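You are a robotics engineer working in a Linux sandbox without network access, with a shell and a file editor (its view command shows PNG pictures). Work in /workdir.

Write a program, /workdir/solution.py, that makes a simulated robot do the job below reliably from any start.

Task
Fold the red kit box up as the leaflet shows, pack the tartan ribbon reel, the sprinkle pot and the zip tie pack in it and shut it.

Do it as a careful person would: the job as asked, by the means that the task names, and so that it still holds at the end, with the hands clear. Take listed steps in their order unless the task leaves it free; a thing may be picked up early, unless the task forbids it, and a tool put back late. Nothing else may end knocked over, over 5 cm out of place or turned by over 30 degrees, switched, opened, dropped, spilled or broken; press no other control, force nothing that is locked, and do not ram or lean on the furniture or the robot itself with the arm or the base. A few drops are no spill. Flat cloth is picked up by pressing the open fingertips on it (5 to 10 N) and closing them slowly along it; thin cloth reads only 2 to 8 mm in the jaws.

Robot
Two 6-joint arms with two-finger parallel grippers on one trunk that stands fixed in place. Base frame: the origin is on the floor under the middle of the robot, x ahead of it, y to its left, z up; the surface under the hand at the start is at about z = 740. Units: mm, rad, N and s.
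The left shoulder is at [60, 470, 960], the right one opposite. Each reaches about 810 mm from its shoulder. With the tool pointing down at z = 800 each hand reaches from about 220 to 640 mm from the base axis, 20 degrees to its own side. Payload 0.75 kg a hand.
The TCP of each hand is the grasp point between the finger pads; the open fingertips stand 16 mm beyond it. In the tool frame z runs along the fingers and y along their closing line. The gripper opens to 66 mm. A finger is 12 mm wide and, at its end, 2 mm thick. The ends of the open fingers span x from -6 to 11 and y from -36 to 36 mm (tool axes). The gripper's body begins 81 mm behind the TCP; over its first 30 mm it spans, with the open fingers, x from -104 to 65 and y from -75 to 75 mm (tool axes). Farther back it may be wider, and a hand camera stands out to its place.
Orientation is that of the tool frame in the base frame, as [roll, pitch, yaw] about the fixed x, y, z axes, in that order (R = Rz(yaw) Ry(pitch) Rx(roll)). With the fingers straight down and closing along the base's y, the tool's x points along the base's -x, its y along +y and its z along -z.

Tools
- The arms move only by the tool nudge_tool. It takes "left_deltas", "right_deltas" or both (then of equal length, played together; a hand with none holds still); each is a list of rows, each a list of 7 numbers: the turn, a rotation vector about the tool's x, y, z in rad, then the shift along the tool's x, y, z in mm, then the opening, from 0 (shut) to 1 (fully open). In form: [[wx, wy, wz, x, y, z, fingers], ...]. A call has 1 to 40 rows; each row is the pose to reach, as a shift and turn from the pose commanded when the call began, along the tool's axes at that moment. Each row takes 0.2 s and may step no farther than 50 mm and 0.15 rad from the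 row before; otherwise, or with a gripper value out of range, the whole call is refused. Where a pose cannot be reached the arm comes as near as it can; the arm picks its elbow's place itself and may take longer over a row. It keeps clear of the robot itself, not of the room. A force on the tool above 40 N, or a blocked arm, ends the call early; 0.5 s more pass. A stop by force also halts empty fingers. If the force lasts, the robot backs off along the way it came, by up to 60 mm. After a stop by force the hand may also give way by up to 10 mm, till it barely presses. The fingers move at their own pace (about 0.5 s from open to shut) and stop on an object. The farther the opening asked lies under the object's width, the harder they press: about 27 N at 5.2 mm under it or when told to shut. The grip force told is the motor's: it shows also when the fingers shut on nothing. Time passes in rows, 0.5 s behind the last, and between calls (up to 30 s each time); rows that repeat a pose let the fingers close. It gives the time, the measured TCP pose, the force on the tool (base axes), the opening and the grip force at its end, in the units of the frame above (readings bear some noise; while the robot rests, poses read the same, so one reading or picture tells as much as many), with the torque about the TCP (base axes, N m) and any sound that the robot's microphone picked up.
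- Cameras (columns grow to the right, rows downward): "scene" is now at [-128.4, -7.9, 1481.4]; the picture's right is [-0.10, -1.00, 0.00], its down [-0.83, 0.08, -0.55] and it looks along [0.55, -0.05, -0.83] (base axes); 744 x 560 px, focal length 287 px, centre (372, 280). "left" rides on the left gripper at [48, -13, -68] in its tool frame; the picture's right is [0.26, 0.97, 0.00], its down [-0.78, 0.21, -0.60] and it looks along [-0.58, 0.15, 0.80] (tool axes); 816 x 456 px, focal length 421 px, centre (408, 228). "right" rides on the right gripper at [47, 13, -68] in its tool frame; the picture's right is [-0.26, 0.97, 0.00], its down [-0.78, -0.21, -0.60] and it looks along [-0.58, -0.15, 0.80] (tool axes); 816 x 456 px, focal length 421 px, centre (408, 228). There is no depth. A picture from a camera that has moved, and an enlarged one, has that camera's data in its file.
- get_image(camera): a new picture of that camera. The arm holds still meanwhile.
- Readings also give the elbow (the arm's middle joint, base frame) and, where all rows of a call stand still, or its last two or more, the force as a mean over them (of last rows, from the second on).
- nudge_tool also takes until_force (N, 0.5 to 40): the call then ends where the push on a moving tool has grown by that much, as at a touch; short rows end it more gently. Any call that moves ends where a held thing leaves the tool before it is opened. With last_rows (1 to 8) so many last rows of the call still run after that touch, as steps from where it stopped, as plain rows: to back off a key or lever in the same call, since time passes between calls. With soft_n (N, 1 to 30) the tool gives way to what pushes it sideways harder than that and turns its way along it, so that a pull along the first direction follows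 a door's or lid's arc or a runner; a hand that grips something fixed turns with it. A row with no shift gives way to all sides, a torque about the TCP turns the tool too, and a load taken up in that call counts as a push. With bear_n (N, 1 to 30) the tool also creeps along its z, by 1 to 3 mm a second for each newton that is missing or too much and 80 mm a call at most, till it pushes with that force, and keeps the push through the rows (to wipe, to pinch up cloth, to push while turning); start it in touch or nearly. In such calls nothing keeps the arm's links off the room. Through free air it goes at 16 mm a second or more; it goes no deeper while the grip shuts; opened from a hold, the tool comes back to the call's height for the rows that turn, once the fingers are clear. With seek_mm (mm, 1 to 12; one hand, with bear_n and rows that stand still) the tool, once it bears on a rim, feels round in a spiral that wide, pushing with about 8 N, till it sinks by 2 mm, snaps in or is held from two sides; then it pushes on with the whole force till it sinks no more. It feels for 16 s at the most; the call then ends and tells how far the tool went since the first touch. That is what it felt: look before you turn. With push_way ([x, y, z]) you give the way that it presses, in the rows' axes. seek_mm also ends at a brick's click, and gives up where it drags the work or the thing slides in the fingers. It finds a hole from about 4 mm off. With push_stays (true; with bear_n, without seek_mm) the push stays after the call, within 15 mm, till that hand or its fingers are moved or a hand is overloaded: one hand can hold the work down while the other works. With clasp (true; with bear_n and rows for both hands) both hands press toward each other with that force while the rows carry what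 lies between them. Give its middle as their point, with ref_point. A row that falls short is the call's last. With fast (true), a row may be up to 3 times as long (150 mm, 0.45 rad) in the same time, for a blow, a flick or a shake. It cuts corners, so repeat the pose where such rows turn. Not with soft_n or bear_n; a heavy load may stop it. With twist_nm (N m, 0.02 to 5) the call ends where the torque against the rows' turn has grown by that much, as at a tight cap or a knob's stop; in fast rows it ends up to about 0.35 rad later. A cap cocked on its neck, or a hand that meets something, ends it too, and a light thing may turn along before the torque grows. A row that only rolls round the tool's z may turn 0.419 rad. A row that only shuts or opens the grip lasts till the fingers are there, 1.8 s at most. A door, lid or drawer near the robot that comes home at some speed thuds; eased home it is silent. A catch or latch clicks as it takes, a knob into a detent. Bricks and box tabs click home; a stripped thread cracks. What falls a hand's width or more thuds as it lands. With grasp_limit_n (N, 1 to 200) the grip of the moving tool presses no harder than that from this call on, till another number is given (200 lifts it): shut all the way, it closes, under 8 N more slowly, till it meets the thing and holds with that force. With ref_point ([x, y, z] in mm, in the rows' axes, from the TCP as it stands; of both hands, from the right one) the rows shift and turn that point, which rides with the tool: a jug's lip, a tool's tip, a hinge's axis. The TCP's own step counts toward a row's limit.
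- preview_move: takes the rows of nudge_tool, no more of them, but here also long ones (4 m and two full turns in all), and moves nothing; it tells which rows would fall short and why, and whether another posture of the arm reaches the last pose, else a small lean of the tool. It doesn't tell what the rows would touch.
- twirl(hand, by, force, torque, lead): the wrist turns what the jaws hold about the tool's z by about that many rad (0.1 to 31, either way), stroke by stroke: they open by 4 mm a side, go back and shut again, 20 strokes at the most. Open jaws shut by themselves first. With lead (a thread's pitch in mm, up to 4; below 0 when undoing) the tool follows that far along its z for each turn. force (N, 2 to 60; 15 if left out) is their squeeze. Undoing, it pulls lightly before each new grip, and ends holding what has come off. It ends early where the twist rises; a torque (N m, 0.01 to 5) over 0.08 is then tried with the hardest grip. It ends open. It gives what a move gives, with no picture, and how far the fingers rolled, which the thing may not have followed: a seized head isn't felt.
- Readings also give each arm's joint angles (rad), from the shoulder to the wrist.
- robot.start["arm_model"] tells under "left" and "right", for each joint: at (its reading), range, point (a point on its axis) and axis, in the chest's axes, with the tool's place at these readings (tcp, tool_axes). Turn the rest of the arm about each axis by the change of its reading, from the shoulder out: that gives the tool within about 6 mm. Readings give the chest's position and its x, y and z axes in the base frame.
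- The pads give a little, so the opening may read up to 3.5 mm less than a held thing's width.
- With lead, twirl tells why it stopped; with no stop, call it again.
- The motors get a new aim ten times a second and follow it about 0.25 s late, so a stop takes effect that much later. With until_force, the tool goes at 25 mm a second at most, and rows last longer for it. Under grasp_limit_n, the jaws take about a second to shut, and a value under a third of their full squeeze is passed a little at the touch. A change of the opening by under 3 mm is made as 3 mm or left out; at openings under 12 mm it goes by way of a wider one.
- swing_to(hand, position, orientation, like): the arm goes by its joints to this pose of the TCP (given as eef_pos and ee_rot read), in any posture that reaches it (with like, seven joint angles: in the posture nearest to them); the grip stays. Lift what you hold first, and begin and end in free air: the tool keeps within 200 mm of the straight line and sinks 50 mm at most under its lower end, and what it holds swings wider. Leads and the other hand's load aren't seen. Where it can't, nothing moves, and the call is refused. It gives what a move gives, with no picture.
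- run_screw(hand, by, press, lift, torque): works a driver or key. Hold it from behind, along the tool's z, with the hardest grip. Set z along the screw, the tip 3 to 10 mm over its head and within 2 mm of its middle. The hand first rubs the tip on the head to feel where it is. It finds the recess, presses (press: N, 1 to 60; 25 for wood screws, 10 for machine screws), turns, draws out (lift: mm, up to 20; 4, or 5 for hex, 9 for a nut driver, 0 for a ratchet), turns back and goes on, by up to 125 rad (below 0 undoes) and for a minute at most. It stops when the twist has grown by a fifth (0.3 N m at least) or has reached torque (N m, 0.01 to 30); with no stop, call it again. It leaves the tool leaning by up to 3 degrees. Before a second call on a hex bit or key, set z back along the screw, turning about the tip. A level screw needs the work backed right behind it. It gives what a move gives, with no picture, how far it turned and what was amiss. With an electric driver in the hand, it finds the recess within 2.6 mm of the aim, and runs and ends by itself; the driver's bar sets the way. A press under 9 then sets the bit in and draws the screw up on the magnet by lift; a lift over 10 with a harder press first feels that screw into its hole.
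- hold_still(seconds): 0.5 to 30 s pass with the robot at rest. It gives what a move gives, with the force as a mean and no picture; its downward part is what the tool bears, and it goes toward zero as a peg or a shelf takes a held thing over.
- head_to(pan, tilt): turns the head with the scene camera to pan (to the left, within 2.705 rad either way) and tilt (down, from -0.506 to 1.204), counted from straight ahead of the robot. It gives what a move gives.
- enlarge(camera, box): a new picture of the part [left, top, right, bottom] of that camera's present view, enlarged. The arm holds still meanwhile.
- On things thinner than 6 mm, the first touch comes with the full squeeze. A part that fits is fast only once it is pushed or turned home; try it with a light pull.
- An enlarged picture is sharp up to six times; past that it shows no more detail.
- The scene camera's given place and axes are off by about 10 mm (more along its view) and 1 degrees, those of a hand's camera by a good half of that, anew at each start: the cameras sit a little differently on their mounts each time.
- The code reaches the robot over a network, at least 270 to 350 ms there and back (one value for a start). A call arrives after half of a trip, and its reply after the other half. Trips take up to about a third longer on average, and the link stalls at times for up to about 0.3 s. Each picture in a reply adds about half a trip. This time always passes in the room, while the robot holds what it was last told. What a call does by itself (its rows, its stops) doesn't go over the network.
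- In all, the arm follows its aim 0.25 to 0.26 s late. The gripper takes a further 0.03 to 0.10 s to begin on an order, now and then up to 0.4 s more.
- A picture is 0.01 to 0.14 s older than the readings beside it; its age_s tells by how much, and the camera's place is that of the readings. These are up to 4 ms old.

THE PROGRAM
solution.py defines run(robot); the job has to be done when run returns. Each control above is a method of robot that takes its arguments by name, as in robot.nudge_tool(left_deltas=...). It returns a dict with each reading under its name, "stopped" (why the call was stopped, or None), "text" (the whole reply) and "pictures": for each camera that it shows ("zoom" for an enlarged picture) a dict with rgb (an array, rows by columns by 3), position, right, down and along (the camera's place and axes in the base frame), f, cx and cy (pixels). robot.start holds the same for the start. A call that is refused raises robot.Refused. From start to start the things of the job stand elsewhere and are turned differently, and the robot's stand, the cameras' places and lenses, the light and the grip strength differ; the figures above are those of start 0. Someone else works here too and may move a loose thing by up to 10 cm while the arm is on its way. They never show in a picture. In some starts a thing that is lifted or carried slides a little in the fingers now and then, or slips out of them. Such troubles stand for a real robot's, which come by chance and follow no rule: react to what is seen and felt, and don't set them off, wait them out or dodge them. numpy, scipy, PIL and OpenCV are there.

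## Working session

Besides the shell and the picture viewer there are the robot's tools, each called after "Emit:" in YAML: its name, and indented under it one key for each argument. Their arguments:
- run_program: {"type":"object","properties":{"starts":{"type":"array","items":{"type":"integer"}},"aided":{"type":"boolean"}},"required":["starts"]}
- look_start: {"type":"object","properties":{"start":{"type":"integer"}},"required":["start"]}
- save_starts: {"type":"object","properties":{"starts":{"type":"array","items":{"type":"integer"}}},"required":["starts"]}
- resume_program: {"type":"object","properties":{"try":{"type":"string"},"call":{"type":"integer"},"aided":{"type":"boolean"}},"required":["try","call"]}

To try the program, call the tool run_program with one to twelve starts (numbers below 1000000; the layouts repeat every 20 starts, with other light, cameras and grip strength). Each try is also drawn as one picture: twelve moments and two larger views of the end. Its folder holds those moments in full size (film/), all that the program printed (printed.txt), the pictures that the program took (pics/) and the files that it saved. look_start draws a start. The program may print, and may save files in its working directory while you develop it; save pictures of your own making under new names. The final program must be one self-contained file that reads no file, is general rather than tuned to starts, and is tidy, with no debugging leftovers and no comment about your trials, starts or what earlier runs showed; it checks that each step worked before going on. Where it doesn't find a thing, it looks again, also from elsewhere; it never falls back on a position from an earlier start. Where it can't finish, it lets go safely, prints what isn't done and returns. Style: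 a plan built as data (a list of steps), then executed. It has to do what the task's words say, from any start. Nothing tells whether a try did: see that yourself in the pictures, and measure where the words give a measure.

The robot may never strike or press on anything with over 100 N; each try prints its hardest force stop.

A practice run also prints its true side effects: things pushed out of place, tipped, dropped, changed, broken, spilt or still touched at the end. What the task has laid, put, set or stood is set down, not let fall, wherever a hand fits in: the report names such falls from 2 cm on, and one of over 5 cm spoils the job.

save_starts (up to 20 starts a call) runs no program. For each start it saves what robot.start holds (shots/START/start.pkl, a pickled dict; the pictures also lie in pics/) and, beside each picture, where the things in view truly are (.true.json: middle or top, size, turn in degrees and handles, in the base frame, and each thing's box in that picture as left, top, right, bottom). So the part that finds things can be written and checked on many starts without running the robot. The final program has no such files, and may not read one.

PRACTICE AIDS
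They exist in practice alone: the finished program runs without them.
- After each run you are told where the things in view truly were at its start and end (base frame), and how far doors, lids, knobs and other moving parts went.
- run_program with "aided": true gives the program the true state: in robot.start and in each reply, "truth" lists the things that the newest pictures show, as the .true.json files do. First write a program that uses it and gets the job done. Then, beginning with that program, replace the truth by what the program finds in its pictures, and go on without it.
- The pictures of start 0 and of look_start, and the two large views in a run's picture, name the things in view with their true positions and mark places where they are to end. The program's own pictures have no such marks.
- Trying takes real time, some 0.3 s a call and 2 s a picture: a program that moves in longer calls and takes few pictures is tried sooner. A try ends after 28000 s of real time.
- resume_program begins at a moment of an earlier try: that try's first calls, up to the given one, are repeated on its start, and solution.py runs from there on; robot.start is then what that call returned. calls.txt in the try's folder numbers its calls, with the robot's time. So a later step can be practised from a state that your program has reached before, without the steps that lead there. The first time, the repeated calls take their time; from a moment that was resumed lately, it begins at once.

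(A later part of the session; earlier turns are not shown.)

```bash
cd /workdir && cat src/i_walls.py src/z_run.py
```

```text
# ---------------------------------------------------------------------------- sides and ears
# A flat panel offers nothing to grip. One finger's inner face is pressed against its edge
# and lifts it by friction; the crease keeps enough of that bend for the tip to get under.

OVERBEND = {'side': (160, 168), 'ear': (147, 156), 'wing': (160, 170), 'flap': (105, 125)}


def overbend(job, name):
    """How far to bend a crease so that it springs back to its angle; farther with each try."""
    first, most = OVERBEND[name.split()[-1]]
    return min(first + 5 * job.attempt, most)


def scooper(u, lean, flip, tilt=4.5):
    """Makes keys for the finger whose inner face pushes an edge that points along u."""
    R = frame(-u * tan(tilt) - cross(UP, u) * tan(lean) - UP, flip * u)

    def make(p, push=NOTHING, step=6, gap=62, rest=0):
        touch = (low_corner(R), flip * gap / 2, TIP_Z)
        return key(R, (p[0], p[1], max(p[2], -1)), touch, gap, push, step, rest)
    return make


def arc(u, angle):
    return cos(angle) * u + sin(angle) * UP


def crack_keys(make, hinge, u, length, force):
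    """Lifts a flat panel by the friction at its edge."""
    edge = hinge + length * u - 2.5 * UP
    keys = [make(edge + 7 * u + 32 * UP), make(edge + 7 * u, -3 * UP, 5, rest=1),
            make(edge, -force / 2 * u - 3 * UP, 2), make(edge, -force * u - 2 * UP, 2)]
    for a, step in ((75 / length, 0.5), (300 / length, 2.3),
                    *product((7, 13, 19, 25, 32), [length / 22])):
        out, normal = arc(u, a), arc(u, a + 90)
        push = min(1, a / 13) * 230 / length * normal - force * (1 - a / 120) * out
        keys.append(make(hinge + length * out - 2.3 * normal, push, step))
    return keys


def behind(F, edge, u, depth, tilt=4.5):
    """Where a fingertip bears a panel (pose F, lying along u when flat), and its way to push."""
    out, normal = F[:3, :3] @ u, F[:3, 2]
    if out @ u < sin(tilt + 1):
        return apply(F, edge) - depth * out, normal
    return apply(F, edge) - depth * arc(u, 89 - tilt), arc(u, 184.5 - tilt)


def side_strokes(side, y, later, lean, flip, now=0, top=160, force=18):
    """The strokes that crack a side's crease, leave its edge, bend it over, press, come back.

    On the side next to the robot the hand leans over with the card as it presses.
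    """
    u, name = SIGN[side] * X, f'{side} side'
    make, edge = scooper(u, SIGN[side] * lean, flip), 146.6 * u + later * Y

    def at(a):
        return behind(place(name, {name: a}), edge, u, 11)

    def pushing(a, push, tilt=0):
        point, way = at(a)
        tilted = scooper(u, SIGN[side] * lean, flip, 4.5 + tilt * (side == 'right'))
        return tilted(point, push * way, 5, 62 - a / 6)

    crack = crack_keys(make, 96.4 * u + y * Y + CARD / 2 * UP, u, 50.2, force)
    leave = [crack[-1]._replace(push=crack[-1].push / 4), crack[0]._replace(step=8)]
    if now < 25:
        over = [make(edge + 7 * u + 30 * UP), make(edge + 7 * u - UP, -2 * UP, 5, rest=1),
                make(edge - UP, -8 * u - UP, 3)]
    else:
        over = [make(at(now)[0] + 10 * u + z * UP, gap=44) for z in (36, 0)]
    over += [pushing(*stage) for stage in (
        (20, 9), (30, 8), (45, 7), (60, 6), (75, 6), (90, 6), (105, 7), (120, 8), (135, 8, 2),
        (156, 5, 10)) if stage[0] > now]
    press = [pushing(top, 8 + 6 * k, 12 + 2.5 * k)._replace(rest=2) for k in range(5)]
    back = [make(point, step=10, gap=40) for point in
            (at(125)[0], at(100)[0], at(78)[0], 116 * u + later * Y + 66 * UP)]
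    return crack, leave, over, press, back


def fold_side(job, side):
    name, ys = f'{side} side', (-80, -40, 0, 40, 80)
    now, top = job.angles[name], overbend(job, name)
    tags = [(hand, (y, np.clip(y + on * SIGN[hand], -85, 85), lean * SIGN[hand], flip))
            for hand, y, on, lean, flip in product(SIGN, ys, (0, 45, 90), (0, 4, 8), (1, -1))]
    work = [Choice((tag[2] / 3) ** 2 + abs(tag[1] - tag[0]) / 60, hand,
                   sum(side_strokes(side, *tag, now, top)[2 * int(now > 3):], []), tag)
            for hand, tag in tags]
    spots = list(product(SIGN[side] * np.array((-45, -15, 15)), ys, [21]))
    planner = with_holder(job, work, family(name), SIGN, spots,
                          lambda tag, spot: askew(tag[0] - spot[1]), least=2)
    work, hold = arrange(job, (385 + 15 * SIGN[side], -90), planner, {name: 90})
    hold_down(job, hold)
    for force in (18, 20, 22, 24) * int(now <= 3):
        crack, leave = side_strokes(side, *work.tag, force=force)[:2]
        reach(job, work.hand, crack)
        stroke(job, work.hand, crack[1:], braced=True)
        borne = job.reading(work.hand, 'grasp_force') > 0.8
        stroke(job, work.hand, leave, braced=True)
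        job.look()
        if borne:
            break
    over, press, back = side_strokes(side, *work.tag, now, top)[2:]
    reach(job, work.hand, over)
    stroke(job, work.hand, over[1:], braced=True)
    for k in press:
        if norm(job.reading(work.hand, 'wrist_force')) > 33:
            job.wait(20)
            continue
        stroke(job, work.hand, [k], braced=True)
        if shortfall(job, work.hand)[2] > -3:
            break
    job.wait(12)
    stroke(job, work.hand, back, braced=True)
    job.angles.update(zip(family(name), (90, -30, -30)))


def ear_keys(side, end, toward, first, last, flip, now, top):
    """Pushes an ear round, low down, while the tool leans toward a side and turns along."""
    s, e = SIGN[side], 1 if end == 'back' else -1

    def way(a):
        return np.array([-s * sin(a), e * cos(a), 0])

    def at(a, z, step=7, rest=0):
        yaw = np.interp(a, (10, 120), (first, last))
        lag, normal = max(a, 0) - yaw, way(max(a, 0) + 90)
        clear = 0.14 + (0.38 if flip * s * e * lag > 0 else 0.23) * abs(sin(lag))
        R = frame(toward + normal * max(0, clear - toward @ normal) - UP, -flip * way(yaw + 90))
        point = (s * 96.4, e * 98.3, z + 12) + 42 * way(a) - 3 * way(a + 90)
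        return key(R, point, tip(58, flip), 58, step=step, rest=rest)

    keys = [at(now - 20, 56), at(now - 20, 5)]
    keys += [at(a, np.interp(a, (50, top), (5, -3))) for a in np.linspace(now, top, 10)]
    return keys + [at(top, -4, rest=20), at(120, -6), at(95, -8), at(66, -8), at(66, 56, 12)]


def fold_ear(job, side, end):
    name, s, e = f'{side} {end} ear', SIGN[side], 1 if end == 'back' else -1

    def work(B):
        for hand, first, last, lean, flip in product(SIGN, (0, 20), (60, 75, 88), (0, 20, 35),
                                                     (1, -1)):
            a = bearing(B, hand, (96 * s, 98 * e))
            keys = ear_keys(side, end, -tan(lean) * np.array([cos(a), sin(a), 0]), first, last,
                            flip, job.angles[name], overbend(job, name))
            yield Choice(abs(last - 75) / 30 + (lean / 25) ** 2, hand, keys, None)

    levers = {(x, y): np.hypot(x - 96 * s, y - 98 * e)
              for x, y in product((-50, 0, 50), (-130, -55, 0, 55))}
    spots = [(*spot, max(7, lever / 10 - 12)) for spot, lever in levers.items() if lever > 110]
    planner = with_holder(job, work, (name, f'{side} side'), SIGN, spots)
    work, hold = arrange(job, (370, -90), planner, ease=3)
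    hold_down(job, hold)
    reach(job, work.hand, work.keys)
    stroke(job, work.hand, work.keys[1:])


# ---------------------------------------------------------------------------- the rolled front wall

FRONT = ROLL + ('right front ear', 'left front ear')
BASE_SPOTS = list(product((0, 20, 45), (30, 65), [15]))


def rolled(angles):
    return place('inner wall', dict(zip(ROLL, angles)))


def front_keys(x, lean, flip, tilt):
    """Gets under the inner wall's edge and pushes the front panels up, tilting on the way."""
    end = 210.5 if 35 < abs(x) < 71 else 207.5

    def at(angles, depth, force, step):
        tilted = np.interp(sum(angles), (19, 74), (4.5, tilt))
        point, way = behind(rolled(angles), (x, -end, 0), -Y, depth + end - 207.5, tilted)
        return scooper(-Y, lean, flip, tilted)(point, force * way + min(force, 1.5) * UP, step)

    make = scooper(-Y, lean, flip)
    keys = [make((x, -end - 9, 40)), make((x, -end - 9, -1), -3 * UP, 6, rest=1),
            make((x, -end, -1), 8 * Y - 2 * UP, 2)]
    keys += [at(*stage) for stage in (
        ((3, 1, 1), 1, 9, 2), ((10, 5, 4), 2, 9, 4), ((22, 14, 8), 4, 7, 6), ((40, 24, 10), 8, 5, 7),
        ((56, 30, 10), 12, 4, 7), ((68, 36, 10), 14, 4, 7),
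        ((45, 26, 6), 14, 0, 12), ((26, 20, 2), 14, 0, 12), ((12, 14, 0), 14, 0, 12))]
    return keys + [make((x, -end - 12, 50), step=12)]


def front_is_up(job):
    return job.angles['front wall'] + job.angles['wall top'] > 20


def raise_front(job):
    work = [Choice((lean / 4) ** 2 + (x / 60) ** 2 + tilt / 30, 'left',
                   front_keys(x, lean, flip, tilt), x)
            for x, lean, flip, tilt in product((-20, 0, 20, 53), (0, 4, 8), (1, -1), (4.5, 22, 38))]
    planner = with_holder(job, work, FRONT, ['right'], BASE_SPOTS,
                          lambda x, spot: askew(x - spot[0]))
    work, hold = arrange(job, (360, -90), planner)
    hold_down(job, hold)
    for _ in range(3):
        reach(job, 'left', work.keys)
        stroke(job, 'left', work.keys[1:], braced=True)
        job.look({'front wall': (0, 45), 'wall top': (0, 24)})
        if front_is_up(job):
            break


def jaws(outer, inner, tilt, flip, push=NOTHING, step=5):
    """The key with the fingertips at two points and the tool tilted about the line between."""
    y = unit(np.subtract(inner, outer))
    R = turn(y, tilt) @ frame(y * y[2] - UP, flip * y)
    return key(R, np.add(outer, inner) / 2, tip(), norm(np.subtract(inner, outer)), push, step)


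def tuck_keys(x, tilt, flip, sprung):
    """One finger stands the front wall up; the other rolls the inner wall over and down.

    It first presses close behind the wall top, so that this crease is bent before the next.
    """
    def astride(inner, lean, gap, push=NOTHING, step=6):
        return jaws(inner - gap * arc(Y, lean), inner, tilt, flip, push, step)

    stages = [((25, 30, 0), 30, 38, 30, 2), ((45, 38, 0), 32, 45, 54, 2),
              ((65, 42, 2), 36, 45, 54, 2), ((83, 46, 4), 36, 45, 54, 2),
              ((87, 56, 8), 26, 38, 42, 4), ((88, 72, 10), 17, 30, 33, 8),
              ((88, 90, 14), 14, 22, 30, 12), ((87, 90, 28), 24, 14, 38, 7),
              ((86, 88, 44), 32, 5, 38, 6)]
    if sprung:
        keys, stages = [astride(np.array([x, -104, z]), 40, 62) for z in (120, 78)], stages[3:]
    else:
        keys = [astride(np.array([x, *p]), 24, 0.5, step=9) for p in ((-205, 80), (-200, 34))]
    for angles, down, lean, gap, force in stages:
        F = rolled(angles)
        keys.append(astride(apply(F, (x, -159.5 - down, 0)), lean, gap, force * unit(F[:3, 2] - UP)))
    for y, z, force in ((-68, 22, 4), (-68, 3, 2), (-80, 3, 0), (-92, 3, 0)):
        keys.append(jaws((x, -105, z + 2), (x, y, z), tilt, flip, -force * UP, 4))
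    return keys + [keys[-1]._replace(gap=0, rest=5)]


def roll_is_down(job):
    return job.angles['front wall'] > 82 and job.angles['wall top'] > 60


def roll_down(job, keys):
    """Rolls the inner wall down, pinches it home and eases off so that its tabs can sink."""
    reach(job, 'left', keys)
    stroke(job, 'left', keys[1:])
    pinch = keys[-1]
    for squeeze in (5, 3, 2):
        stroke(job, 'left', [pinch._replace(rest=9)], grasp_limit_n=squeeze)
    stroke(job, 'left', [pinch._replace(gap=60, rest=4)])
    stroke(job, 'left', [lifted(pinch._replace(gap=60), 72)], grasp_limit_n=200)
    job.angles.update(zip(ROLL, (90, 82, 98)))
    job.look()


def click_home(job, hold):
    """Presses on the wall top, harder and harder, until the tabs have clicked."""
    work = [Choice((lean / 10) ** 2 + (x / 40) ** 2, 'left',
                   press_keys(leaning(lean, -90, flip), (x, -96.5), 30, 14, 54), None)
            for x, lean, flip in product((0, 30), (0, 12, 24), (1, -1))]
    work = best_pair(Room(job, job.box, FRONT).rank(work), [hold])[1]
    if work is None:
        raise Stuck('the hand finds no posture for pressing the tabs')
    reach(job, 'left', work.keys)
    stroke(job, 'left', work.keys[1:2])
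    before = job.clicks
    for force in (14, 20, 26):
        if job.clicks < before + 2:
            stroke(job, 'left', [work.keys[2]._replace(push=-force * UP, rest=3)])
    let_go(job, 'left')


def tuck_front(job):
    sprung = sum(job.angles[name] for name in ROLL) > 100
    work = [Choice((x / 20) ** 2 + (tilt / 12) ** 2, 'left', tuck_keys(x, tilt, flip, sprung), x)
            for x, tilt, flip in product((0, 20), (0, 12, -12, 22, -22), (1, -1))]
    work, hold = arrange(job, (360, -90), with_holder(job, work, FRONT, ['right'], BASE_SPOTS))
    hold_down(job, hold)
    if not roll_is_down(job):
        roll_down(job, work.keys)
    click_home(job, hold)
# ---------------------------------------------------------------------------- the plan
# A step says what it is to do, how, how to look at what came of it, and when it is done.

Step = namedtuple('Step', 'text act look done')
TRIES = 5


def creases(guesses):
    return partial(measure, guesses=guesses)


def folding(name, act, low, high, least, others={}):
    return Step(f'fold the {name}', act, creases({name: (low, high), **others}),
                lambda job: job.angles[name] >= least)


def packing(name):
    return Step(f'pack the {name}', partial(pack, name=name), partial(find_item, name=name),
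                lambda job: name in job.packed)


def make_plan(job):
    """The steps in the leaflet's order; first comes the side for which the blank lies better."""
    sides = ('right', 'left') if job.box[0, 3] > 385 else ('left', 'right')
    return [
        *(folding(f'{side} side', partial(fold_side, side=side), 0, 112, 88,
                  dict.fromkeys(family(f'{side} side')[1:], (-70, 10))) for side in sides),
        *(folding(f'{side} {end} ear', partial(fold_ear, side=side, end=end), -60, 110, 78,
                  {f'{side} side': (70, 104)}) for side in sides[::-1] for end in ('back', 'front')),
        Step('raise the front wall', raise_front,
             creases({'front wall': (0, 45), 'wall top': (0, 24)}), front_is_up),
        Step('tuck the inner wall in', tuck_front,
             creases({'front wall': (0, 96), 'wall top': (0, 96), 'inner wall': (0, 112)}),
             lambda job: job.clicks > 1 and roll_is_down(job)),
        Step('lift the lid off the table', lift_lid, creases({'lid': (0, 12), 'back wall': (0, 12)}),
             lambda job: flap_edge(job)[2] > 8),
        Step('raise the back wall', raise_back, creases({'back wall': (0, 50), 'lid': (0, 40)}),
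             lambda job: job.angles['back wall'] + job.angles['lid'] > 35),
        *(folding(f'{side} wing', partial(fold_wing, side=side), 0, 110, 87.5,
                  {'lid': (-10, 30), 'flap': (-30, 10)}) for side in ('right', 'left')),
        folding('flap', fold_flap, -30, 85, 40, {'lid': (-10, 30)}),
        *map(packing, ITEMS),
        Step('shut the lid', shut_lid, creases({'lid': (20, 98), 'back wall': (25, 95)}),
             lambda job: job.angles['lid'] > 85 and job.angles['back wall'] > 84)]


PREPARATION = [Step('find the blank', calibrate, lambda job: None, lambda job: job.calibrated)]


def attempt(job, step):
    """Makes one try at a step and looks at what came of it; says whether that could be seen."""
    try:
        try:
            step.act(job)
        except Moved:
            let_go(job, *SIGN)
        except Stuck as trouble:
            print(f'Trying to {step.text}: {trouble}.')
            back_off(job)
        step.look(job)
        return True
    except Stuck as trouble:
        print(f'After trying to {step.text}: {trouble}.')
        return False


def execute(job, steps):
    """Carries the steps out in their order; gives those that are left undone."""
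    for k, step in enumerate(steps):
        seen, job.attempt = True, 0
        while not (seen and step.done(job)):
            if job.attempt == TRIES:
                return steps[k:]
            seen = attempt(job, step)
            job.attempt += 1
    return []


def run(robot):
    job = Job(robot)
    undone = execute(job, PREPARATION) or execute(job, make_plan(job))
    if undone:
        try:
            back_off(job)
        except Stuck as trouble:
            print(f'Parking the hands: {trouble}.')
        print('Not done: ' + '; '.join(step.text for step in undone)
              + ('.' if job.calibrated else '; and so all of the job.'))
```

```bash
cd /workdir && cat src/e_table.py src/f_rig.py src/j_lid.py
```

```text
# ---------------------------------------------------------------------------- seeing the table
# A mark is an outline on a thing inside of which a tint is stronger than outside. Where
# the outline faces the camera it lies lower by its drop; where not, it counts by its back.

Block = namedtuple('Block', 'pose low high')
Mark = namedtuple('Mark', 'tint rim out drop back', defaults=(0, 1))
Shape = namedtuple('Shape', 'block marks')
TINTS = {'light': lambda r, g, b: np.log(np.minimum(np.minimum(r, g), b) + 10) / 0.12,
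         'dark': lambda r, g, b: -np.log(np.maximum(np.maximum(r, g), b) + 10) / 0.5,
         'yellow': lambda r, g, b: np.maximum(np.minimum(r, g) - b, 0) / (r + g + b + 30) / 0.1,
         'blue': lambda r, g, b: np.maximum(b - np.maximum(r, 0.8 * g), 0) / (r + g + b + 30) / 0.08}


def circle(radius, z, facing=1):
    angles = np.arange(0, 360, 12)
    out = np.c_[cos(angles), sin(angles), 0 * angles]
    return radius * out + z * UP, facing * out


def oblong(tint, placed, low, high, drop=0):
    """A block whose top face shows as a rectangle of this tint."""
    t = np.linspace(0.08, 0.92, 10)
    rim = np.r_[np.c_[t, 0 * t], np.c_[t, 0 * t + 1], np.c_[0 * t, t], np.c_[0 * t + 1, t]]
    rim = low + np.c_[rim, np.ones(len(rim))] * np.subtract(high, low)
    out = np.repeat([-Y, Y, -X, X], len(t), 0)
    return Shape(Block(placed, low, high), [Mark(tint, rim, out, drop)])


def cylinder(radius, height, *marks):
    return Shape(Block(SUPPORTED, (-radius, -radius, 0), (radius, radius, height)), marks)


SUPPORTED = pose(np.eye(3), 3.5 * UP)
PLATFORM = Block(np.eye(4), (-400, -700, 765), (182, 700, 836))
LEAFLET = oblong('light', pose(turn(Y, 27 - 90), NOTHING), (0, -210, -70), (297, 210, 0))
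TRAY = oblong('light', np.eye(4), (-140, -80, 0), (140, 80, 12))
ITEMS = {
    'tartan ribbon reel': cylinder(28, 25, Mark('light', *circle(28, 25), 1, 0.05),
                                   Mark('dark', *circle(28, 1), 0, 0.001)),
    'sprinkle pot': cylinder(25, 26, Mark('blue', *circle(25, 26), 7),
                             Mark('blue', *circle(19, 26, -1))),
    'zip tie pack': oblong('yellow', SUPPORTED, (-55, -18, 0), (55, 18, 20), 20)}


def spot_shape(view, shape, spans, widths):
    """Where, among the spans of x, y and yaw, a shape fits a view best: its block and a merit."""
    tints = {mark.tint: TINTS[mark.tint](*cv2.split(view.rgb)) for mark in shape.marks}
    for width in widths:
        places = np.array(list(product(*spans[:2], [0])))
        found = []
        for yaw in spans[2]:
            T, merit = on_table(0, 0, yaw) @ shape.block.pose, 0
            eye = apply(inv(T), view.camera[:3, 3] - places.mean(0))
            for tint, rim, out, drop, back in shape.marks:
                facing = (unit(eye - rim) * out).sum(1) > 0.1
                rim, weight = rim - np.outer(facing, drop * UP), np.where(facing, 1, back)
                points = apply(T, [rim - width * out, rim + width * out])
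                inner, outer = view.project(view.camera, points[:, None] + places[:, None])
                step = np.clip(sample(tints[tint], inner) - sample(tints[tint], outer), -0.4, 1)
                merit += step * view.inside(inner) @ weight / weight.sum() / len(shape.marks)
            found.append((merit.max(), *places[merit.argmax(), :2], yaw))
        merit, *best = max(found)
        spans = [middle + np.arange(-4, 5) * np.ptp(span[:2]) / 3 if len(span) > 1 else span
                 for middle, span in zip(best, spans)]
    return shape.block._replace(pose=on_table(*best) @ shape.block.pose), merit


def red_heaps(view, B):
    """Blocks for the large red things that lie beside the flat blank."""
    blank = np.zeros(PLAN_X.shape, np.uint8)
    cells = (box_points(B, FLAT)[:, 1::-1] - (PLAN_Y[0, 0], PLAN_X[0, 0])) / 5
    cv2.fillConvexPoly(blank, cv2.convexHull(np.int32(cells)), 1)
    red = np.uint8((plan_view(view, view.card) > 0.3) & (cv2.dilate(blank, disc(9)) == 0))
    count, labels = cv2.connectedComponents(cv2.morphologyEx(red, cv2.MORPH_CLOSE, disc(7)))
    heaps = [np.c_[PLAN_X[labels == k], PLAN_Y[labels == k]] for k in range(1, count)]
    return [Block(np.eye(4), (*heap.min(0), TABLE), (*heap.max(0), TABLE + 60))
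            for heap in heaps if len(heap) > 300]
# ---------------------------------------------------------------------------- the robot at work

class Moved(Stuck):
    """The box is not where the step expected it."""


def read_pose(reply, hand):
    R = Rotation.from_euler('xyz', reply[f'{hand}_ee_rot']).as_matrix()
    return pose(R, reply[f'{hand}_eef_pos'])


class Arm:
    """What an arm is aiming at, and what is known of its errors."""

    def __init__(self, hand, start):
        self.hand, self.command = hand, read_pose(start, hand)
        self.q, self.gap, self.push = ik(hand, self.command), FULL_GAP, NOTHING
        self.way, self.trim, self.offsets = np.zeros((3, 6))
        self.tool = np.eye(4)
        self.mount = self.told_mount = inv(self.command) @ camera_pose(start['pictures'][hand])

    def goal(self):
        return fk(self.hand, self.q + self.offsets) @ self.tool

    def solve(self, T):
        """The joint readings at which the tool is truly at T."""
        q = ik(self.hand, T @ inv(self.tool))
        if margin(q) < 0.03:
            raise Stuck(f'the {self.hand} hand does not reach')
        return q - self.offsets

    def aim(self, q, push):
        """The pose to command so that the soft joints come to q while the hand pushes."""
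        self.way = np.clip(self.way + (q - self.q) / 0.0015, -1, 1)
        self.q, self.push = q, push
        load = weight_torques(self.hand, q)
        friction = self.way * (BAND + BAND_PER_LOAD * np.abs(load))
        spring = jacobian(self.hand, q)[:3].T @ push / STIFFNESS
        return fk(self.hand, q + self.trim - SAG * load + friction + spring)

    def spheres(self):
        return arm_spheres(self.hand, self.q + self.offsets, self.gap)


class Job:
    """The robot, and all that is known of the box and the things around it."""

    def __init__(self, robot):
        self.robot, self.reply = robot, robot.start
        self.arms = {hand: Arm(hand, robot.start) for hand in SIGN}
        self.scene, self.scene_mount = View(robot.start['pictures']['scene']), np.eye(4)
        self.box, self.angles, self.calibrated = None, dict(FLAT), False
        self.things, self.items, self.packed = {'platform': PLATFORM}, {}, {}
        self.clicks, self.attempt = 0, 0

    def call(self, name, **arguments):
        try:
            reply = getattr(self.robot, name)(**arguments)
        except self.robot.Refused as refusal:
            raise Stuck(f'{name} was refused: {refusal}')
        self.clicks += sum(text.count('click') for text in re.findall('heard.*', reply['text']))
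        if 't' in reply:
            self.reply = reply
        return reply

    def reading(self, hand, name):
        return self.reply[f'{hand}_{name}']

    def joints(self, hand):
        coarse = np.delete(self.reading(hand, 'joint angles'), 2)
        fine = ik(hand, read_pose(self.reply, hand), coarse)
        return coarse if fine is None else fine

    def where(self, hand):
        """Where the tool truly is."""
        arm = self.arms[hand]
        return fk(hand, self.joints(hand) + arm.offsets) @ arm.tool

    def wait(self, seconds):
        self.call('hold_still', seconds=float(seconds))

    def swing(self, hand, T):
        """Moves through free air to an absolute pose, from which all later rows count."""
        arm = self.arms[hand]
        command = arm.aim(arm.solve(T), NOTHING)
        self.call('swing_to', hand=hand, position=command[:3, 3].tolist(),
                  orientation=Rotation.from_matrix(command[:3, :3]).as_euler('xyz').tolist(),
                  like=np.insert(arm.q, 2, 0).tolist())
        arm.command = command

    def play(self, paths, carrying=False, **options):
        """Takes hands along equally long paths of (true pose, opening, push)."""
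        rows = []
        for points in zip(*paths.values()):
            moves = [(self.arms[h], self.arms[h].q, self.arms[h].solve(T), gap, push)
                     for h, (T, gap, push) in zip(paths, points)]
            parts = int(max(np.abs(new - old).max() for _, old, new, *_ in moves) / 0.125) + 1
            for t in np.arange(1, parts + 1) / parts:
                rows.append({arm.hand: (arm.aim(old + (new - old) * t, push), gap)
                             for arm, old, new, gap, push in moves})
            for arm, *_, gap, _ in moves:
                arm.gap = gap
        for _ in range(6):
            rows = self.send(rows, options)
            if rows is None:
                return
            if carrying or 'left the tool' not in self.reply['text']:
                break
        for hand in paths:
            self.arms[hand].q, self.arms[hand].push = self.joints(hand), NOTHING
        raise Stuck(f'a move ended early ({self.reply["stopped"] or "out of reach"})')

    def send(self, rows, options):
        """Sends rows of commanded poses in calls of allowed size; gives those left after a stop."""
        while rows:
            last, sent = {hand: self.arms[hand].command for hand in rows[0]}, []
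            deltas = {f'{hand}_deltas': [] for hand in last}
            while rows and len(sent) < 40:
                n = max(count_steps(last[h], T, 48, 0.145) for h, (T, _) in rows[0].items())
                sent.append(rows.pop(0) if n == 1 else
                            {h: (between(last[h], T, 1 / n), gap) for h, (T, gap) in rows[0].items()})
                for hand, (T, gap) in sent[-1].items():
                    D, last[hand] = inv(self.arms[hand].command) @ T, T
                    row = np.r_[rotvec(D[:3, :3]), D[:3, 3], np.clip(gap / FULL_GAP, 0, 1)]
                    deltas[f'{hand}_deltas'].append(row.tolist())
            reply = self.call('nudge_tool', **deltas, **options)
            reset = 'is now the measured one' in reply['text']
            for hand in last:
                self.arms[hand].command = read_pose(reply, hand) if reset else last[hand]
            if reply['stopped'] or 'out of reach' in reply['text']:
                row = re.search(r'in row (\d+)', reply['text'])
                return sent[int(row.group(1)) - 1 if row else 0:] + rows
        return None

    def overview(self):
        self.scene = View(self.call('get_image', camera='scene')['pictures']['scene'])
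        self.scene.camera = self.scene.camera @ self.scene_mount
        return self.scene

    def zoom(self, points, border):
        """An enlarged view from the scene camera that takes in the points."""
        pixels, size = self.scene.project(self.scene.camera, points), self.scene.size
        low, high = pixels.min(0) - border, pixels.max(0) + border
        half = np.clip(((high - low) / size).max(), 1 / 6, 1) * size / 2
        middle = np.clip((low + high) / 2, half, size - half)
        box = np.round(np.r_[middle - half, middle + half]).astype(int).tolist()
        view = View(self.call('enlarge', camera='scene', box=box)['pictures']['zoom'])
        view.camera = view.camera @ self.scene_mount
        return view

    def hand_view(self, hand):
        view = View(self.call('get_image', camera=hand)['pictures'][hand], black=66)
        view.camera = self.where(hand) @ self.arms[hand].mount
        return view

    def look(self, guesses={}):
        """Finds the box and the guessed creases anew; gives the creases that could be seen."""
        states = [{**self.angles, **{name: span[k] for name, span in guesses.items()}}
                  for k in (0, 1)] + [self.angles]
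        view = self.zoom(np.concatenate([box_points(self.box, state) for state in states]), 8)
        fit = follow(view, inv(self.box) @ view.camera, self.angles, guesses)
        if fit.share < 0.7:
            fits = [(fit, view)]
            yaws = heading(self.box) + np.arange(-48, 49, 4)
            for B in search(self.overview(), self.angles, self.box[:2, 3], yaws)[:2]:
                view = self.zoom(np.concatenate([box_points(B, state) for state in states]), 12)
                fits.append((follow(view, inv(B) @ view.camera, self.angles, guesses), view))
            fit, view = max(fits, key=lambda pair: pair[0].share)
            if fit.share < 0.55:
                raise Stuck('the box is not to be seen')
        B = view.camera @ inv(fit.camera)
        self.box = on_table(B[0, 3], B[1, 3], heading(B))
        self.angles.update({name: fit.angles[name] for name in guesses if name in fit.seen})
        return fit.seen

    def check_box(self):
        """Follows a small shift of the box; a large one calls for a new plan."""
        before = self.box
        self.look()
        if count_steps(before, self.box, 14, 0.09) > 1:
            raise Moved('the box has moved')


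# ---------------------------------------------------------------------------- the lid

LID = BACK + WINGS
FRONT_SPOTS = list(product((0, 30), (-40, -60), [19]))
LID_HOME = (380, -90)


def hinged(name, *angles):
    return place(name, dict(zip(BACK, angles)))


def flap_edge(job, x=0):
    return apply(place('flap', job.angles), (x, 389, 0))


def lift_keys(x, lean, flip):
    """Lifts the flat lid by the flap's edge, so that it stays a little off the table."""
    make, hinge = scooper(Y, lean, flip), np.array([x, 152.7, CARD / 2])
    return crack_keys(make, hinge, Y, 236.3, 12) + [
        make(hinge + 236 * arc(Y, 23), -2 * arc(Y, 30), 9), make(hinge + 260 * arc(Y, 18), step=9)]


def lift_lid(job):
    work = [Choice((lean / 4) ** 2 + (x / 60) ** 2, 'right', lift_keys(x, lean, flip), x)
            for x, lean, flip in product((0, -30, 30), (0, 4, -4), (1, -1))]
    planner = with_holder(job, work, LID, ['left'], FRONT_SPOTS,
                          lambda x, spot: askew(x - spot[0]))
    work, hold = arrange(job, LID_HOME, planner, ease=0.5)
    hold_down(job, hold)
    reach(job, 'right', work.keys)
    stroke(job, 'right', work.keys[1:], braced=True)


def raise_keys(edge, lean, flip):
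    """Gets under the flap's edge and pushes lid and back wall up, and past upright."""
    make = scooper(Y, lean, flip, 35)
    pointing = make(NOTHING).T[:3, 2]

    def at(angle, depth=45, step=11):
        F = hinged('flap', min(angle, 90), max(angle - 90, 0))
        way = pointing if angle < 55 else -F[:3, 1]
        return make(apply(F, (edge[0], 389, 0)) + depth * way, step=step)

    low = np.array([edge[0], edge[1], max(edge[2] - 25, -1)])
    first = np.degrees(np.arcsin(min(1, (edge[2] + 40) / 287)))
    keys = [make(low + (0, 22, 50)), make(low + 22 * Y, -2 * UP, rest=1),
            make(low - 18 * Y, -2 * UP)] + [at(angle) for angle in np.linspace(first, 120, 11)]
    keys += [keys[-1]._replace(rest=15)] + [at(a, step=16) for a in np.linspace(120, 45, 7)[1:]]
    return keys + [at(45, -25, 16)]


def raise_back(job):
    work = [Choice((lean / 15) ** 2 + (x / 60) ** 2, 'right',
                   raise_keys(flap_edge(job, x), lean, flip), None)
            for x, lean, flip in product((0, -30, 30), (0, 12, -12), (1, -1))]
    work_on_lid(job, work, ease=1.5)


def work_on_lid(job, work, ease=5):
    """Makes the best of the right hand's strokes while the left holds the box down."""
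    work, hold = arrange(job, LID_HOME, with_holder(job, work, LID, ['left'], FRONT_SPOTS), ease=ease)
    hold_down(job, hold)
    reach(job, 'right', work.keys)
    stroke(job, 'right', work.keys[1:])


def pinch_keys(at, now, top, dwell):
    """Pinches a panel, bends it to top and lets go where it comes to rest.

    at(angle) gives the tool's pose for each angle of the panel's crease.
    """
    start, end = Key(at(now), 44, step=7), Key(at(0.63 * top - 7), 24, rest=2)
    keys = [drawn_back(start, 50), start, start._replace(gap=0, rest=3)]
    keys += [Key(at(a), 0, step=9) for a in np.linspace(now, top, 11)[1:]]
    keys += [keys[-1]._replace(rest=dwell)]
    keys += [Key(at(a), 0, step=8) for a in np.linspace(top, 0.63 * top - 7, 5)[1:]]
    return keys + [end, drawn_back(end, 50)]


def fold_wing(job, side):
    name, s = f'{side} wing', SIGN[side]

    def at(flip, tilt, angle):
        way = (-s * tan(np.interp(angle, (40, 140), (10, tilt))), -1, 0)
        grip = key(frame(way, flip * UP), (s * 121, 308, CARD / 2), tip(), 0)
        return place(name, {**job.angles, name: angle}) @ grip.T

    work_on_lid(job, [
        Choice(abs(tilt - 30) / 5, 'right',
               pinch_keys(partial(at, flip, tilt), job.angles[name], overbend(job, name), 70), None)
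        for flip, tilt in product((1, -1), (30, 24, 36))])


def fold_flap(job):
    top = overbend(job, 'flap')

    def at(x, flip, low, angle):
        share = np.interp(angle, (20, top), (1, low))
        grip = key(frame(-Y, flip * UP), (x, 366, CARD / 2), tip(), 0)
        return hinged('flap', *(share * job.angles[name] for name in BACK[:2]), angle) @ grip.T

    work_on_lid(job, [
        Choice(3 * (1 - low) + abs(x) / 40, 'right',
               pinch_keys(partial(at, x, flip, low), job.angles['flap'], top, 0), None)
        for x, flip, low in product((0, -30, 30), (1, -1), (1, 0.8, 0.6, 0.4))])


def camera_up(lean, toward):
    R = leaning(lean, toward, 1)
    return R if R[2, 0] > 0 else leaning(lean, toward, -1)


def lower_keys(job, R):
    """Pushes the lid from behind until it is ajar, and then down; the last three do that."""
    def at(wall, lid, along, force=0, step=9, off=0):
        F = hinged('lid', wall, lid)
        return key(R, apply(F, (0, 152.7 + along, -3 - off)), tip(), 0, force * F[:3, 2], step)

    now = np.array([job.angles[name] for name in BACK[:2]])
    keys = [at(*now, 172, off=30), at(*now, 172, off=10)]
    keys += [at(*angles, 172) for angles in np.linspace(now, np.maximum(now, (68, 32)), 5)[1:]]
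    keys += [at(76, max(32, now[1]), 120, 1), at(86, max(32, now[1]), 65, 2)]
    keys += [at(90, max(lid, now[1]), 60, 3, step) for lid, step in ((36, 5), (45, 3), (55, 3),
                                                                     (63, 3), (72, 3))]
    return keys + [at(90, lid, 60, force, 2) for lid, force in ((72, 8), (78, 9), (86, 12))]


def flap_keys(job, R):
    """Comes down in front of the flap, pushes it in over the inner wall and comes off it."""
    def at(angle, offset, push=NOTHING, step=9):
        return key(R, apply(hinged('flap', 90, 72, angle), (0, 389, 0)) + offset, tip(), 40, push, step)

    now = job.angles['flap']
    before = [at(now, (0, -22, -8)), at(now, (0, -6, -12))]
    before.insert(0, lifted(before[0], 78 - before[0].T[2, 3], 9))
    push = [at(angle, -12 * UP, 7 * Y, 4) for angle in np.linspace(now + 5, 85, 3)]
    push.append(key(R, (0, -88, 58), tip(), 40, 6 * Y, 4))
    return before, push, [key(R, (0, *point), tip(), 40) for point in ((-104, 62), (-110, 85))]


def shut_lid(job):
    """The right hand brings the lid down while the left guides the flap in behind the front."""
    pushers = [Choice(abs(lean - 48) / 10 + abs(toward - 90) / 30, 'right',
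                      lower_keys(job, camera_up(lean, toward)), None)
               for lean, toward in product((40, 48, 55), (90, 70, 50))]
    guides = [Choice(abs(lean - 40) / 10 + abs(toward + 90) / 20, 'left',
                     press_keys(camera_up(lean, toward), (0, -98.5), 40, 15, 54.5), toward)
              for lean, toward in product((32, 40, 48), (-90, -80, -100))]
    pusher, guide = arrange(job, LID_HOME, lambda B: best_pair(
        Room(job, B, LID).rank(pushers), Room(job, B, FRONT).rank(guides)), ease=5)
    hold_down(job, guide)
    reach(job, 'right', pusher.keys)
    stroke(job, 'right', pusher.keys[1:-3])
    job.angles.update({'back wall': 90, 'lid': 72})
    job.look({'lid': (50, 84)})
    if job.angles['lid'] < 62:
        raise Stuck('the lid catches on something')
    R = camera_up(30, guide.tag)
    before, push, out = flap_keys(job, R)
    k = present(job, 'left')
    stroke(job, 'left', [lifted(k, 0), lifted(k, 6), *before])
    strokes(job, {'left': push, 'right': pusher.keys[-3:-2]})
    stroke(job, 'right', pusher.keys[-2:])
    press = press_keys(R, (0, -78), 40, 20, 54.5)
    stroke(job, 'left', [*out, lifted(press[0], 10), *press[1:]])
    job.angles.update(zip(BACK, (90, 92, 86)))
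    let_go(job, 'right', 'left')
    park(job, *SIGN)
    job.wait(3)
```

```bash
cd /workdir && cat src/k_items.py dev/harness.py mk.sh
```

```text
# ---------------------------------------------------------------------------- packing
# job.items has the loose items in the base frame, job.packed those in the box in its frame.

SLOTS = {'tartan ribbon reel': (-32, 24), 'sprinkle pot': (-36, -40), 'zip tie pack': (41, 0)}
INSIDE = Block(np.eye(4), (-86, -76, -10), (86, 97, 50))
SQUEEZE, CARRY_HEIGHT = 9, 72


def is_round(name):
    return ITEMS[name].block.high[0] == ITEMS[name].block.high[1]


def footprint(name, T):
    return apply(T, circle(ITEMS[name].block.high[0], 0)[0] if is_round(name)
                 else ITEMS[name].marks[0].rim)


def overhang(name, T):
    """How far an item at T in the box frame stands out of the room that the shut lid leaves."""
    return block_distance(footprint(name, T), INSIDE.low, INSIDE.high).max()


def note_item(job, name, block):
    job.items.pop(name, None)
    job.packed.pop(name, None)
    within = block._replace(pose=inv(job.box) @ block.pose)
    if roll_is_down(job) and overhang(name, within.pose) < 2:
        job.packed[name] = within
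    else:
        job.items[name] = block


def spot_items(job, names, near, view=None, span=150):
    """Looks for items around a place, by default with the scene camera; gives those found."""
    corners = np.array(list(product(*np.add.outer(near, (-span, span)), [TABLE])))
    view, found = view or job.zoom(corners, 8), []
    for name in names:
        spans = [*np.add.outer(near, np.arange(-span, span, 3.5)),
                 [0] if is_round(name) else np.arange(0, 180, 8)]
        block, merit = spot_shape(view, ITEMS[name], spans, (3, 2, 1.5))
        if merit > 0.8:
            note_item(job, name, block)
            found.append(name)
    return found


def find_item(job, name):
    """Finds an item where it last was, or else anywhere on the table, also from a hand."""
    park(job, *SIGN)
    measure(job, {})
    places = [job.items[name].pose[:2, 3]] if name in job.items else []
    places += [job.box[:2, 3], *product((330, 580), (330, 80, -170, -420))]
    if any(spot_items(job, [name], near) for near in places):
        return
    for x, y in places:
        hand = 'left' if y > -100 else 'right'
        R = leaning(25, bearing(np.eye(4), hand, (x, y)), 1)
        try:
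            go(job, hand, pose(R, (x, y, TABLE) - 170 * R[:, 2]), FULL_GAP)
        except Stuck:
            continue
        found = spot_items(job, [name], (x, y), job.hand_view(hand))
        park(job, hand)
        if found:
            return
    raise Stuck(f'the {name} is not to be seen')


def grasp_key(name, T, lean, flip, play):
    """The open hand around an item at T, leaning back along the item's x."""
    _, half, height = ITEMS[name].block.high
    k = key(leaning(lean, 0, flip), (height / 2 + 4) * UP, tip() - 9 * UP,
            min(2 * half + play, FULL_GAP), step=5)
    return k._replace(T=T @ k.T)


def viewing(k):
    """The key from which the hand's camera sees the item of a grasp key from the side."""
    return Key(shifted(k.T, k.T[:3, :3] @ (25, 0, -65)), FULL_GAP)


def detour(name, slot):
    return norm(slot[:2, 3] - SLOTS[name]) / 12 + abs(heading(slot) + 90) / 20


def free_slots(job, name):
    """Places in the box where the item has room, the ones nearest its own slot first."""
    slots = [pose(turn(UP, yaw), (*np.add(SLOTS[name], shift), CARD))
             for shift in product(range(-96, 97, 8), repeat=2)
             for yaw in ([-90] if is_round(name) else [-90, -70, -45, 0, -135])]
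    return sorted((T for T in slots if overhang(name, T) < 0 and all(
        block_distance(apply(inv(block.pose), footprint(name, T)), block.low, block.high).min() > 5
        for block in job.packed.values())), key=partial(detour, name))


def pack_planner(job, name):
    """A planner for picking an item up and setting it down in the box, level all the way."""
    slots = free_slots(job, name)
    slots = slots[:5] + (slots[3 + job.attempt::len(slots) // 20 + 1] if job.attempt > 1 else [])

    def turned(B, T, swings):
        if not is_round(name):
            return [T, T @ pose(turn(UP, 180), NOTHING)]
        return [pose(turn(UP, bearing(B, 'left', T[:2, 3]) + s), T[:3, 3]) for s in swings]

    def planner(B):
        room, best = Room(job, B, (name, 'tray'), 3), (np.inf, None, None)
        for lean, flip in ((0, 1), (0, -1), (14, -1), (26, -1), (36, -1)):
            picks = room.rank([
                Choice((lean / 25) ** 2, 'left', [viewing(k), k], None)
                for T in turned(B, inv(B) @ job.items[name].pose, (0, -30, 30, -60, 60))
                for k in [grasp_key(name, T, lean, flip, 22)]], 3)
            drops = room.rank([
                Choice(detour(name, slot), 'left', [lifted(k, CARRY_HEIGHT), k], slot)
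                for slot in slots * bool(picks) for T in turned(B, slot, (0, -25, 25))
                for k in [grasp_key(name, T, lean, flip, 10)]], 3)
            for pick, drop in product(picks, drops):
                way = line(lifted(pick.keys[1], CARRY_HEIGHT).T, drop.keys[0].T, 30, 0.2)
                keys = [pick.keys[1]._replace(T=T) for T in way]
                carry = room.rate(Choice(pick.cost + drop.cost, 'left', keys, None))
                if carry and carry.cost < best[0]:
                    best = (carry.cost, pick, drop)
        return best
    return planner


def aim_at_item(job, name, k):
    """Corrects a grasp key by what the hand's camera sees from above the item."""
    job.wait(0.6)
    old = job.items[name].pose
    spans = [*np.add.outer(old[:2, 3], np.arange(-18, 19, 2.0)),
             heading(old) + (np.zeros(1) if is_round(name) else np.arange(-12, 13, 3.0))]
    block, merit = spot_shape(job.hand_view('left'), ITEMS[name], spans, (2.5, 1.5, 1))
    if merit < 0.55 or norm(block.pose[:2, 3] - old[:2, 3]) > 15:
        raise Moved(f'the {name} has moved')
    job.items[name] = block
    return k._replace(T=inv(job.box) @ block.pose @ inv(old) @ job.box @ k.T)


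def in_hand(job, name):
    return abs(job.reading('left', 'opening') + 2 - 2 * ITEMS[name].block.high[1]) < 6


def set_down(job, k):
    """Carries the held item over to where the key has it, sets it down and lets go."""
    closed, here = k._replace(gap=0), present(job, 'left')
    over = [lifted(c, k.T[2, 3] + CARRY_HEIGHT - c.T[2, 3], step)
            for c, step in ((here, 8), (closed, 12))]
    stroke(job, 'left', over, carrying=True)
    job.check_box()
    stroke(job, 'left', [lifted(closed, 10, 8), closed._replace(push=-3 * UP, step=3, rest=2)],
           carrying=True)
    stroke(job, 'left', [k._replace(rest=3), lifted(k, CARRY_HEIGHT)], grasp_limit_n=200)


def pack(job, name):
    if name not in job.items:
        return
    pick, drop = arrange(job, (335, -70), pack_planner(job, name), ease=8 if job.packed else 1.5)
    park(job, 'right')
    reach(job, 'left', pick.keys)
    grasp = aim_at_item(job, name, pick.keys[1])
    stroke(job, 'left', [drawn_back(grasp, 50, 8), drawn_back(grasp, 30, 8), grasp])
    if shortfall(job, 'left')[2] < -7:
        raise Stuck('a finger has come down on it')
    settle(job, 'left')
    stroke(job, 'left', [grasp._replace(gap=0, rest=8)], grasp_limit_n=SQUEEZE)
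    if not in_hand(job, name):
        raise Stuck('it is not in the fingers')
    origin = job.box @ grasp.T
    try:
        set_down(job, drop.keys[1])
    except Stuck:
        if in_hand(job, name) and job.arms['left'].gap == 0:
            set_down(job, grasp._replace(T=inv(job.box) @ origin))
        raise
    job.items[name] = job.items[name]._replace(pose=job.box @ drop.tag)

# ---- dev harness
import pickle as _pk, base64 as _b64, time as _time, traceback as _tb
np.set_printoptions(suppress=True,linewidth=200,precision=1)
_L=open('log.txt','w'); _D=open('detail.txt','w'); _SH=[]; _N=[0]; _TR={'A':dict(FLAT),'B':None,'raw':None}
def LOG(*a): print(*a,file=_L,flush=True); print(*a,file=_D,flush=True)
def _tname(n): return n[12:].replace('lid flap','flap').replace('lid wing','wing')
def _ab(n): return ''.join(w[0] for w in n.split())
def _short(t): return '(%.0f,%.0f)'%tuple(t[:2,3]) if isinstance(t,np.ndarray) and t.ndim==2 else '('+','.join(_short(v) for v in t)+')' if isinstance(t,(tuple,list,np.ndarray)) else str(t) if isinstance(t,str) or t is None else '%g'%round(float(t),1)
def _xyh(B): return '%.0f %.0f %.1f'%(B[0,3],B[1,3],heading(B)%360)
def _truth(truth,B):
    A=_TR['A']; T={_tname(t['name']):t for t in truth if t['name'].startswith('red kit box')}
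    for n,t in T.items():
        if 'now' in t: A[n]=t['now']
    ns=[n for n in T if n in FLAT and 'wing' not in n and 'ear' not in n]
    P=np.array([apply(place(n,A),PANELS[n].hinge) for n in ns]+[[0,0,1.5]]*('' in T)); Q=np.array([T[n]['pivot'] for n in ns]+([T['']['centre']] if '' in T else []))
    if len(P)>1 and B is not None: _TR['B']=on_table(*least_squares(lambda x:(apply(on_table(*x),P)-Q)[:,:2].ravel(),[*B[:2,3],heading(B)]).x)
    _TR['raw']=truth
_call=Job.call
def _c(self,name,**kw):
    try: r=_call(self,name,**kw)
    except Stuck as e: LOG('   REFUSED',e); _N[0]+=1; raise
    _N[0]+=1
    if r.get('truth'): _truth(r['truth'],self.box)
    if 'pictures' in r and r['pictures']:
        p=list(r['pictures'].values())[0]
        _SH.append(dict(n=_N[0],cam=kw.get('camera'),zoom=name=='enlarge',png=cv2.imencode('.png',p['rgb'])[1].tobytes(),pic={k:v for k,v in p.items() if k!='rgb'},truth=r.get('truth'),box=self.box,angles=dict(self.angles),mount=self.scene_mount,
            reply={k:v for k,v in self.reply.items() if k not in('pictures','text','truth')},arms={h:dict(a.__dict__) for h,a in self.arms.items()}))
    elif 't' in r:
        extra=[l for l in r['text'].split('\n') if not l.startswith(('t:','left_','right_','chest','head','stops so')) and 'joints allow' not in l]
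        if extra: LOG('   #',_N[0],extra)
        if self.box is not None:
            Bi=inv(self.box); I=lambda v:' '.join('%.0f'%x for x in v); o='%d %s t%.0f'%(_N[0],name[:4],r['t'])
            for h,a in self.arms.items():
                if h+'_deltas' in kw or a.push.any() or kw.get('hand')==h:
                    o+=' | %s%s at %s short %s push %s F %s gap %.0f grip %.1f'%(h[0],len(kw.get(h+'_deltas',[])),I(apply(Bi@self.where(h),tip())),I(shortfall(self,h)),I(Bi[:3,:3]@a.push),I(Bi[:3,:3]@r[h+'_wrist_force']),r[h+'_opening'],r[h+'_grasp_force'])
            _print(o,file=_D,flush=True)
    return r
Job.call=_c
_look=Job.look
def _lk(self,guesses={},*a,**k):
    t=_time.process_time()
    try: seen=_look(self,guesses,*a,**k)
    except Stuck as e: LOG('  look',_N[0],'FAILED',e); _SH[-1]['guesses']=guesses; raise
    _SH[-1]['guesses']=guesses; B=_TR['B']; A=_TR['A']
    s=' '.join('%s%s%.0f'%(_ab(n),'=' if n in seen else '?',self.angles[n])+('/%.0f'%A[n] if B is not None else '') for n in HINGES if n in guesses or B is not None and abs(A[n]-self.angles[n])>5)
    LOG('  look',_N[0],_xyh(self.box),'' if B is None else 'err %.1f %.1f %.1f'%(*(self.box-B)[:2,3],(heading(self.box)-heading(B)+180)%360-180),s)
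    return seen
Job.look=_lk
_arr=arrange
def arrange(job,*a,**k):
    t=_time.process_time(); r=_arr(job,*a,**k)
    LOG('  plan',_N[0],*['%s %.1f %s'%(c.hand[0],c.cost,_short(c.tag)) for c in r],'cpu %.1f'%(_time.process_time()-t)); return r
_slide=slide
def slide(job,goal,ch): LOG('  slide',_N[0],_xyh(job.box),'->',_xyh(goal),[c.hand[0]+_short(c.tag) for c in ch]); return _slide(job,goal,ch)
def _plain(v):
    if isinstance(v,Block): return ('Block',*v)
    if isinstance(v,dict): return {k:_plain(x) for k,x in v.items()}
    return v
def _fancy(v):
    if isinstance(v,tuple) and len(v)==4 and isinstance(v[0],str): return Block(*v[1:])
    if isinstance(v,dict): return {k:_fancy(x) for k,x in v.items()}
    return v
def _mark(job,text):
    st={k:_plain(v) for k,v in job.__dict__.items() if k not in('robot','reply','scene','arms')}
    st.update(arms={h:dict(a.__dict__) for h,a in job.arms.items()},scene={k:v for k,v in job.scene.__dict__.items() if k in('f','centre','camera','size')},N=_N[0],text=text,TA=dict(_TR['A']),order=_ORDER[0],reply={k:v for k,v in job.reply.items() if k not in('pictures','truth')})
    _pk.dump(st,open('state_%d.pkl'%_N[0],'wb'))
_ORDER=[None]
def _restore(robot):
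    st=_pk.loads(_b64.b64decode(STATE)); job=Job.__new__(Job); _N[0]=st.pop('N'); text=st.pop('text'); _TR['A']=st.pop('TA'); _ORDER[0]=st.pop('order'); arms=st.pop('arms'); sc=st.pop('scene')
    job.__dict__.update({k:_fancy(v) for k,v in st.items()}); job.robot=robot; job.arms={}
    if 't' in robot.start: job.reply=robot.start
    for h,d in arms.items(): job.arms[h]=Arm.__new__(Arm); job.arms[h].__dict__.update(d)
    job.scene=View.__new__(View); job.scene.__dict__.update(sc); return job,text
_att=attempt
class _Enough(Exception): pass
def attempt(job,step):
    if STOP and STOP in step.text: _mark(job,step.text); LOG('STOP',_N[0]); raise _Enough()
    LOG(step.text.upper(),'try',job.attempt,'call',_N[0],'t %.0f'%job.reply['t']); _mark(job,step.text)
    return _att(job,step)
_print=print
def print(*a,**k):
    if 'file' not in k: LOG('  !!',_N[0],*a)
    _print(*a,**k)
def run(robot):
    job=None
    try:
        if STATE: job,text=_restore(robot)
        else: job,text=Job(robot),None
        undone=execute(job,PREPARATION)
        if not undone:
            if _ORDER[0] is None: _ORDER[0]=job.box
            B,job.box=job.box,_ORDER[0]; steps=make_plan(job); job.box=B; names=[s.text for s in steps]
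            if 'EXTRA' in globals(): EXTRA(job)
            text={'roll the inner wall down':'tuck the inner wall in','click the tabs home':'tuck the inner wall in'}.get(text,text)
            undone=execute(job,steps[names.index(text) if text in names else 0:])
        if undone: print('NOT DONE',undone[0].text); back_off(job)
    except _Enough: pass
    except Exception: print(_tb.format_exc()[-900:])
    finally:
        LOG('END',_N[0],'t %.0f cpu %.0f'%(job.reply['t'],_time.process_time())); _pk.dump(_SH,open('shots.pkl','wb'))
_spot=spot_shape
def spot_shape(view,shape,*a):
    b,m=_spot(view,shape,*a); n=[k for k,v in ITEMS.items() if v is shape]
    t=[t for t in _TR['raw'] or [] if n and t['name']==n[0]]
    LOG('  spot',_N[0],n[0][:6] if n else 'thing',_xyh(b.pose),'merit %.2f'%m,'err %.1f %.1f yaw %.0f tilt %s'%(*(b.pose[:2,3]-t[0]['centre'][:2]),(heading(b.pose)-t[0]['yaw']+90)%180-90 if not is_round(n[0]) else 0,t[0].get('tilt')) if t else '')
    return b,m
_fa=fit_arms
_LASTFIT=[0]
def fit_arms(*a): _LASTFIT[0]=_fa(*a); return _LASTFIT[0]
_cal=calibrate
def _calib(job):
    _cal(job); LOG('  calib %.2f'%_LASTFIT[0],*[(h[0],np.degrees(a.offsets).round(1).tolist(),a.tool[:3,3].round(1).tolist()) for h,a in job.arms.items()],list(job.things))
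PREPARATION[0]=PREPARATION[0]._replace(act=_calib)
#!/bin/bash
# mk.sh final | mk.sh dev [STOP text] [state.pkl] [extra.py]
cd /workdir
python3 - "$@" <<'PY'
import sys,glob,base64
a=sys.argv[1:]+['']*4
s='\n\n'.join(open(f).read().rstrip('\n')+'\n' for f in sorted(glob.glob('src/[a-z]_*.py')))
if a[0]=='dev':
    s+="\nSTOP=%r\nSTATE=%r\n"%(a[1],base64.b64encode(open(a[2],'rb').read()).decode() if a[2] else '')+open('dev/harness.py').read()+(open(a[3]).read() if a[3] else '')
open('solution.py','w').write(s)
PY
python3 -c "import solution" && wc -l solution.py
```

```bash
cd /workdir && time WHY=1 python3 dev/dry2.py 0 2>&1 | tail -30
```

```text
0 321,-69,160  ls:->370,-90,180r3 | t 53 calls 16 looks 5 cpu 3 FAIL
real	0m4.458s
user	0m4.537s
sys	0m0.128s
```

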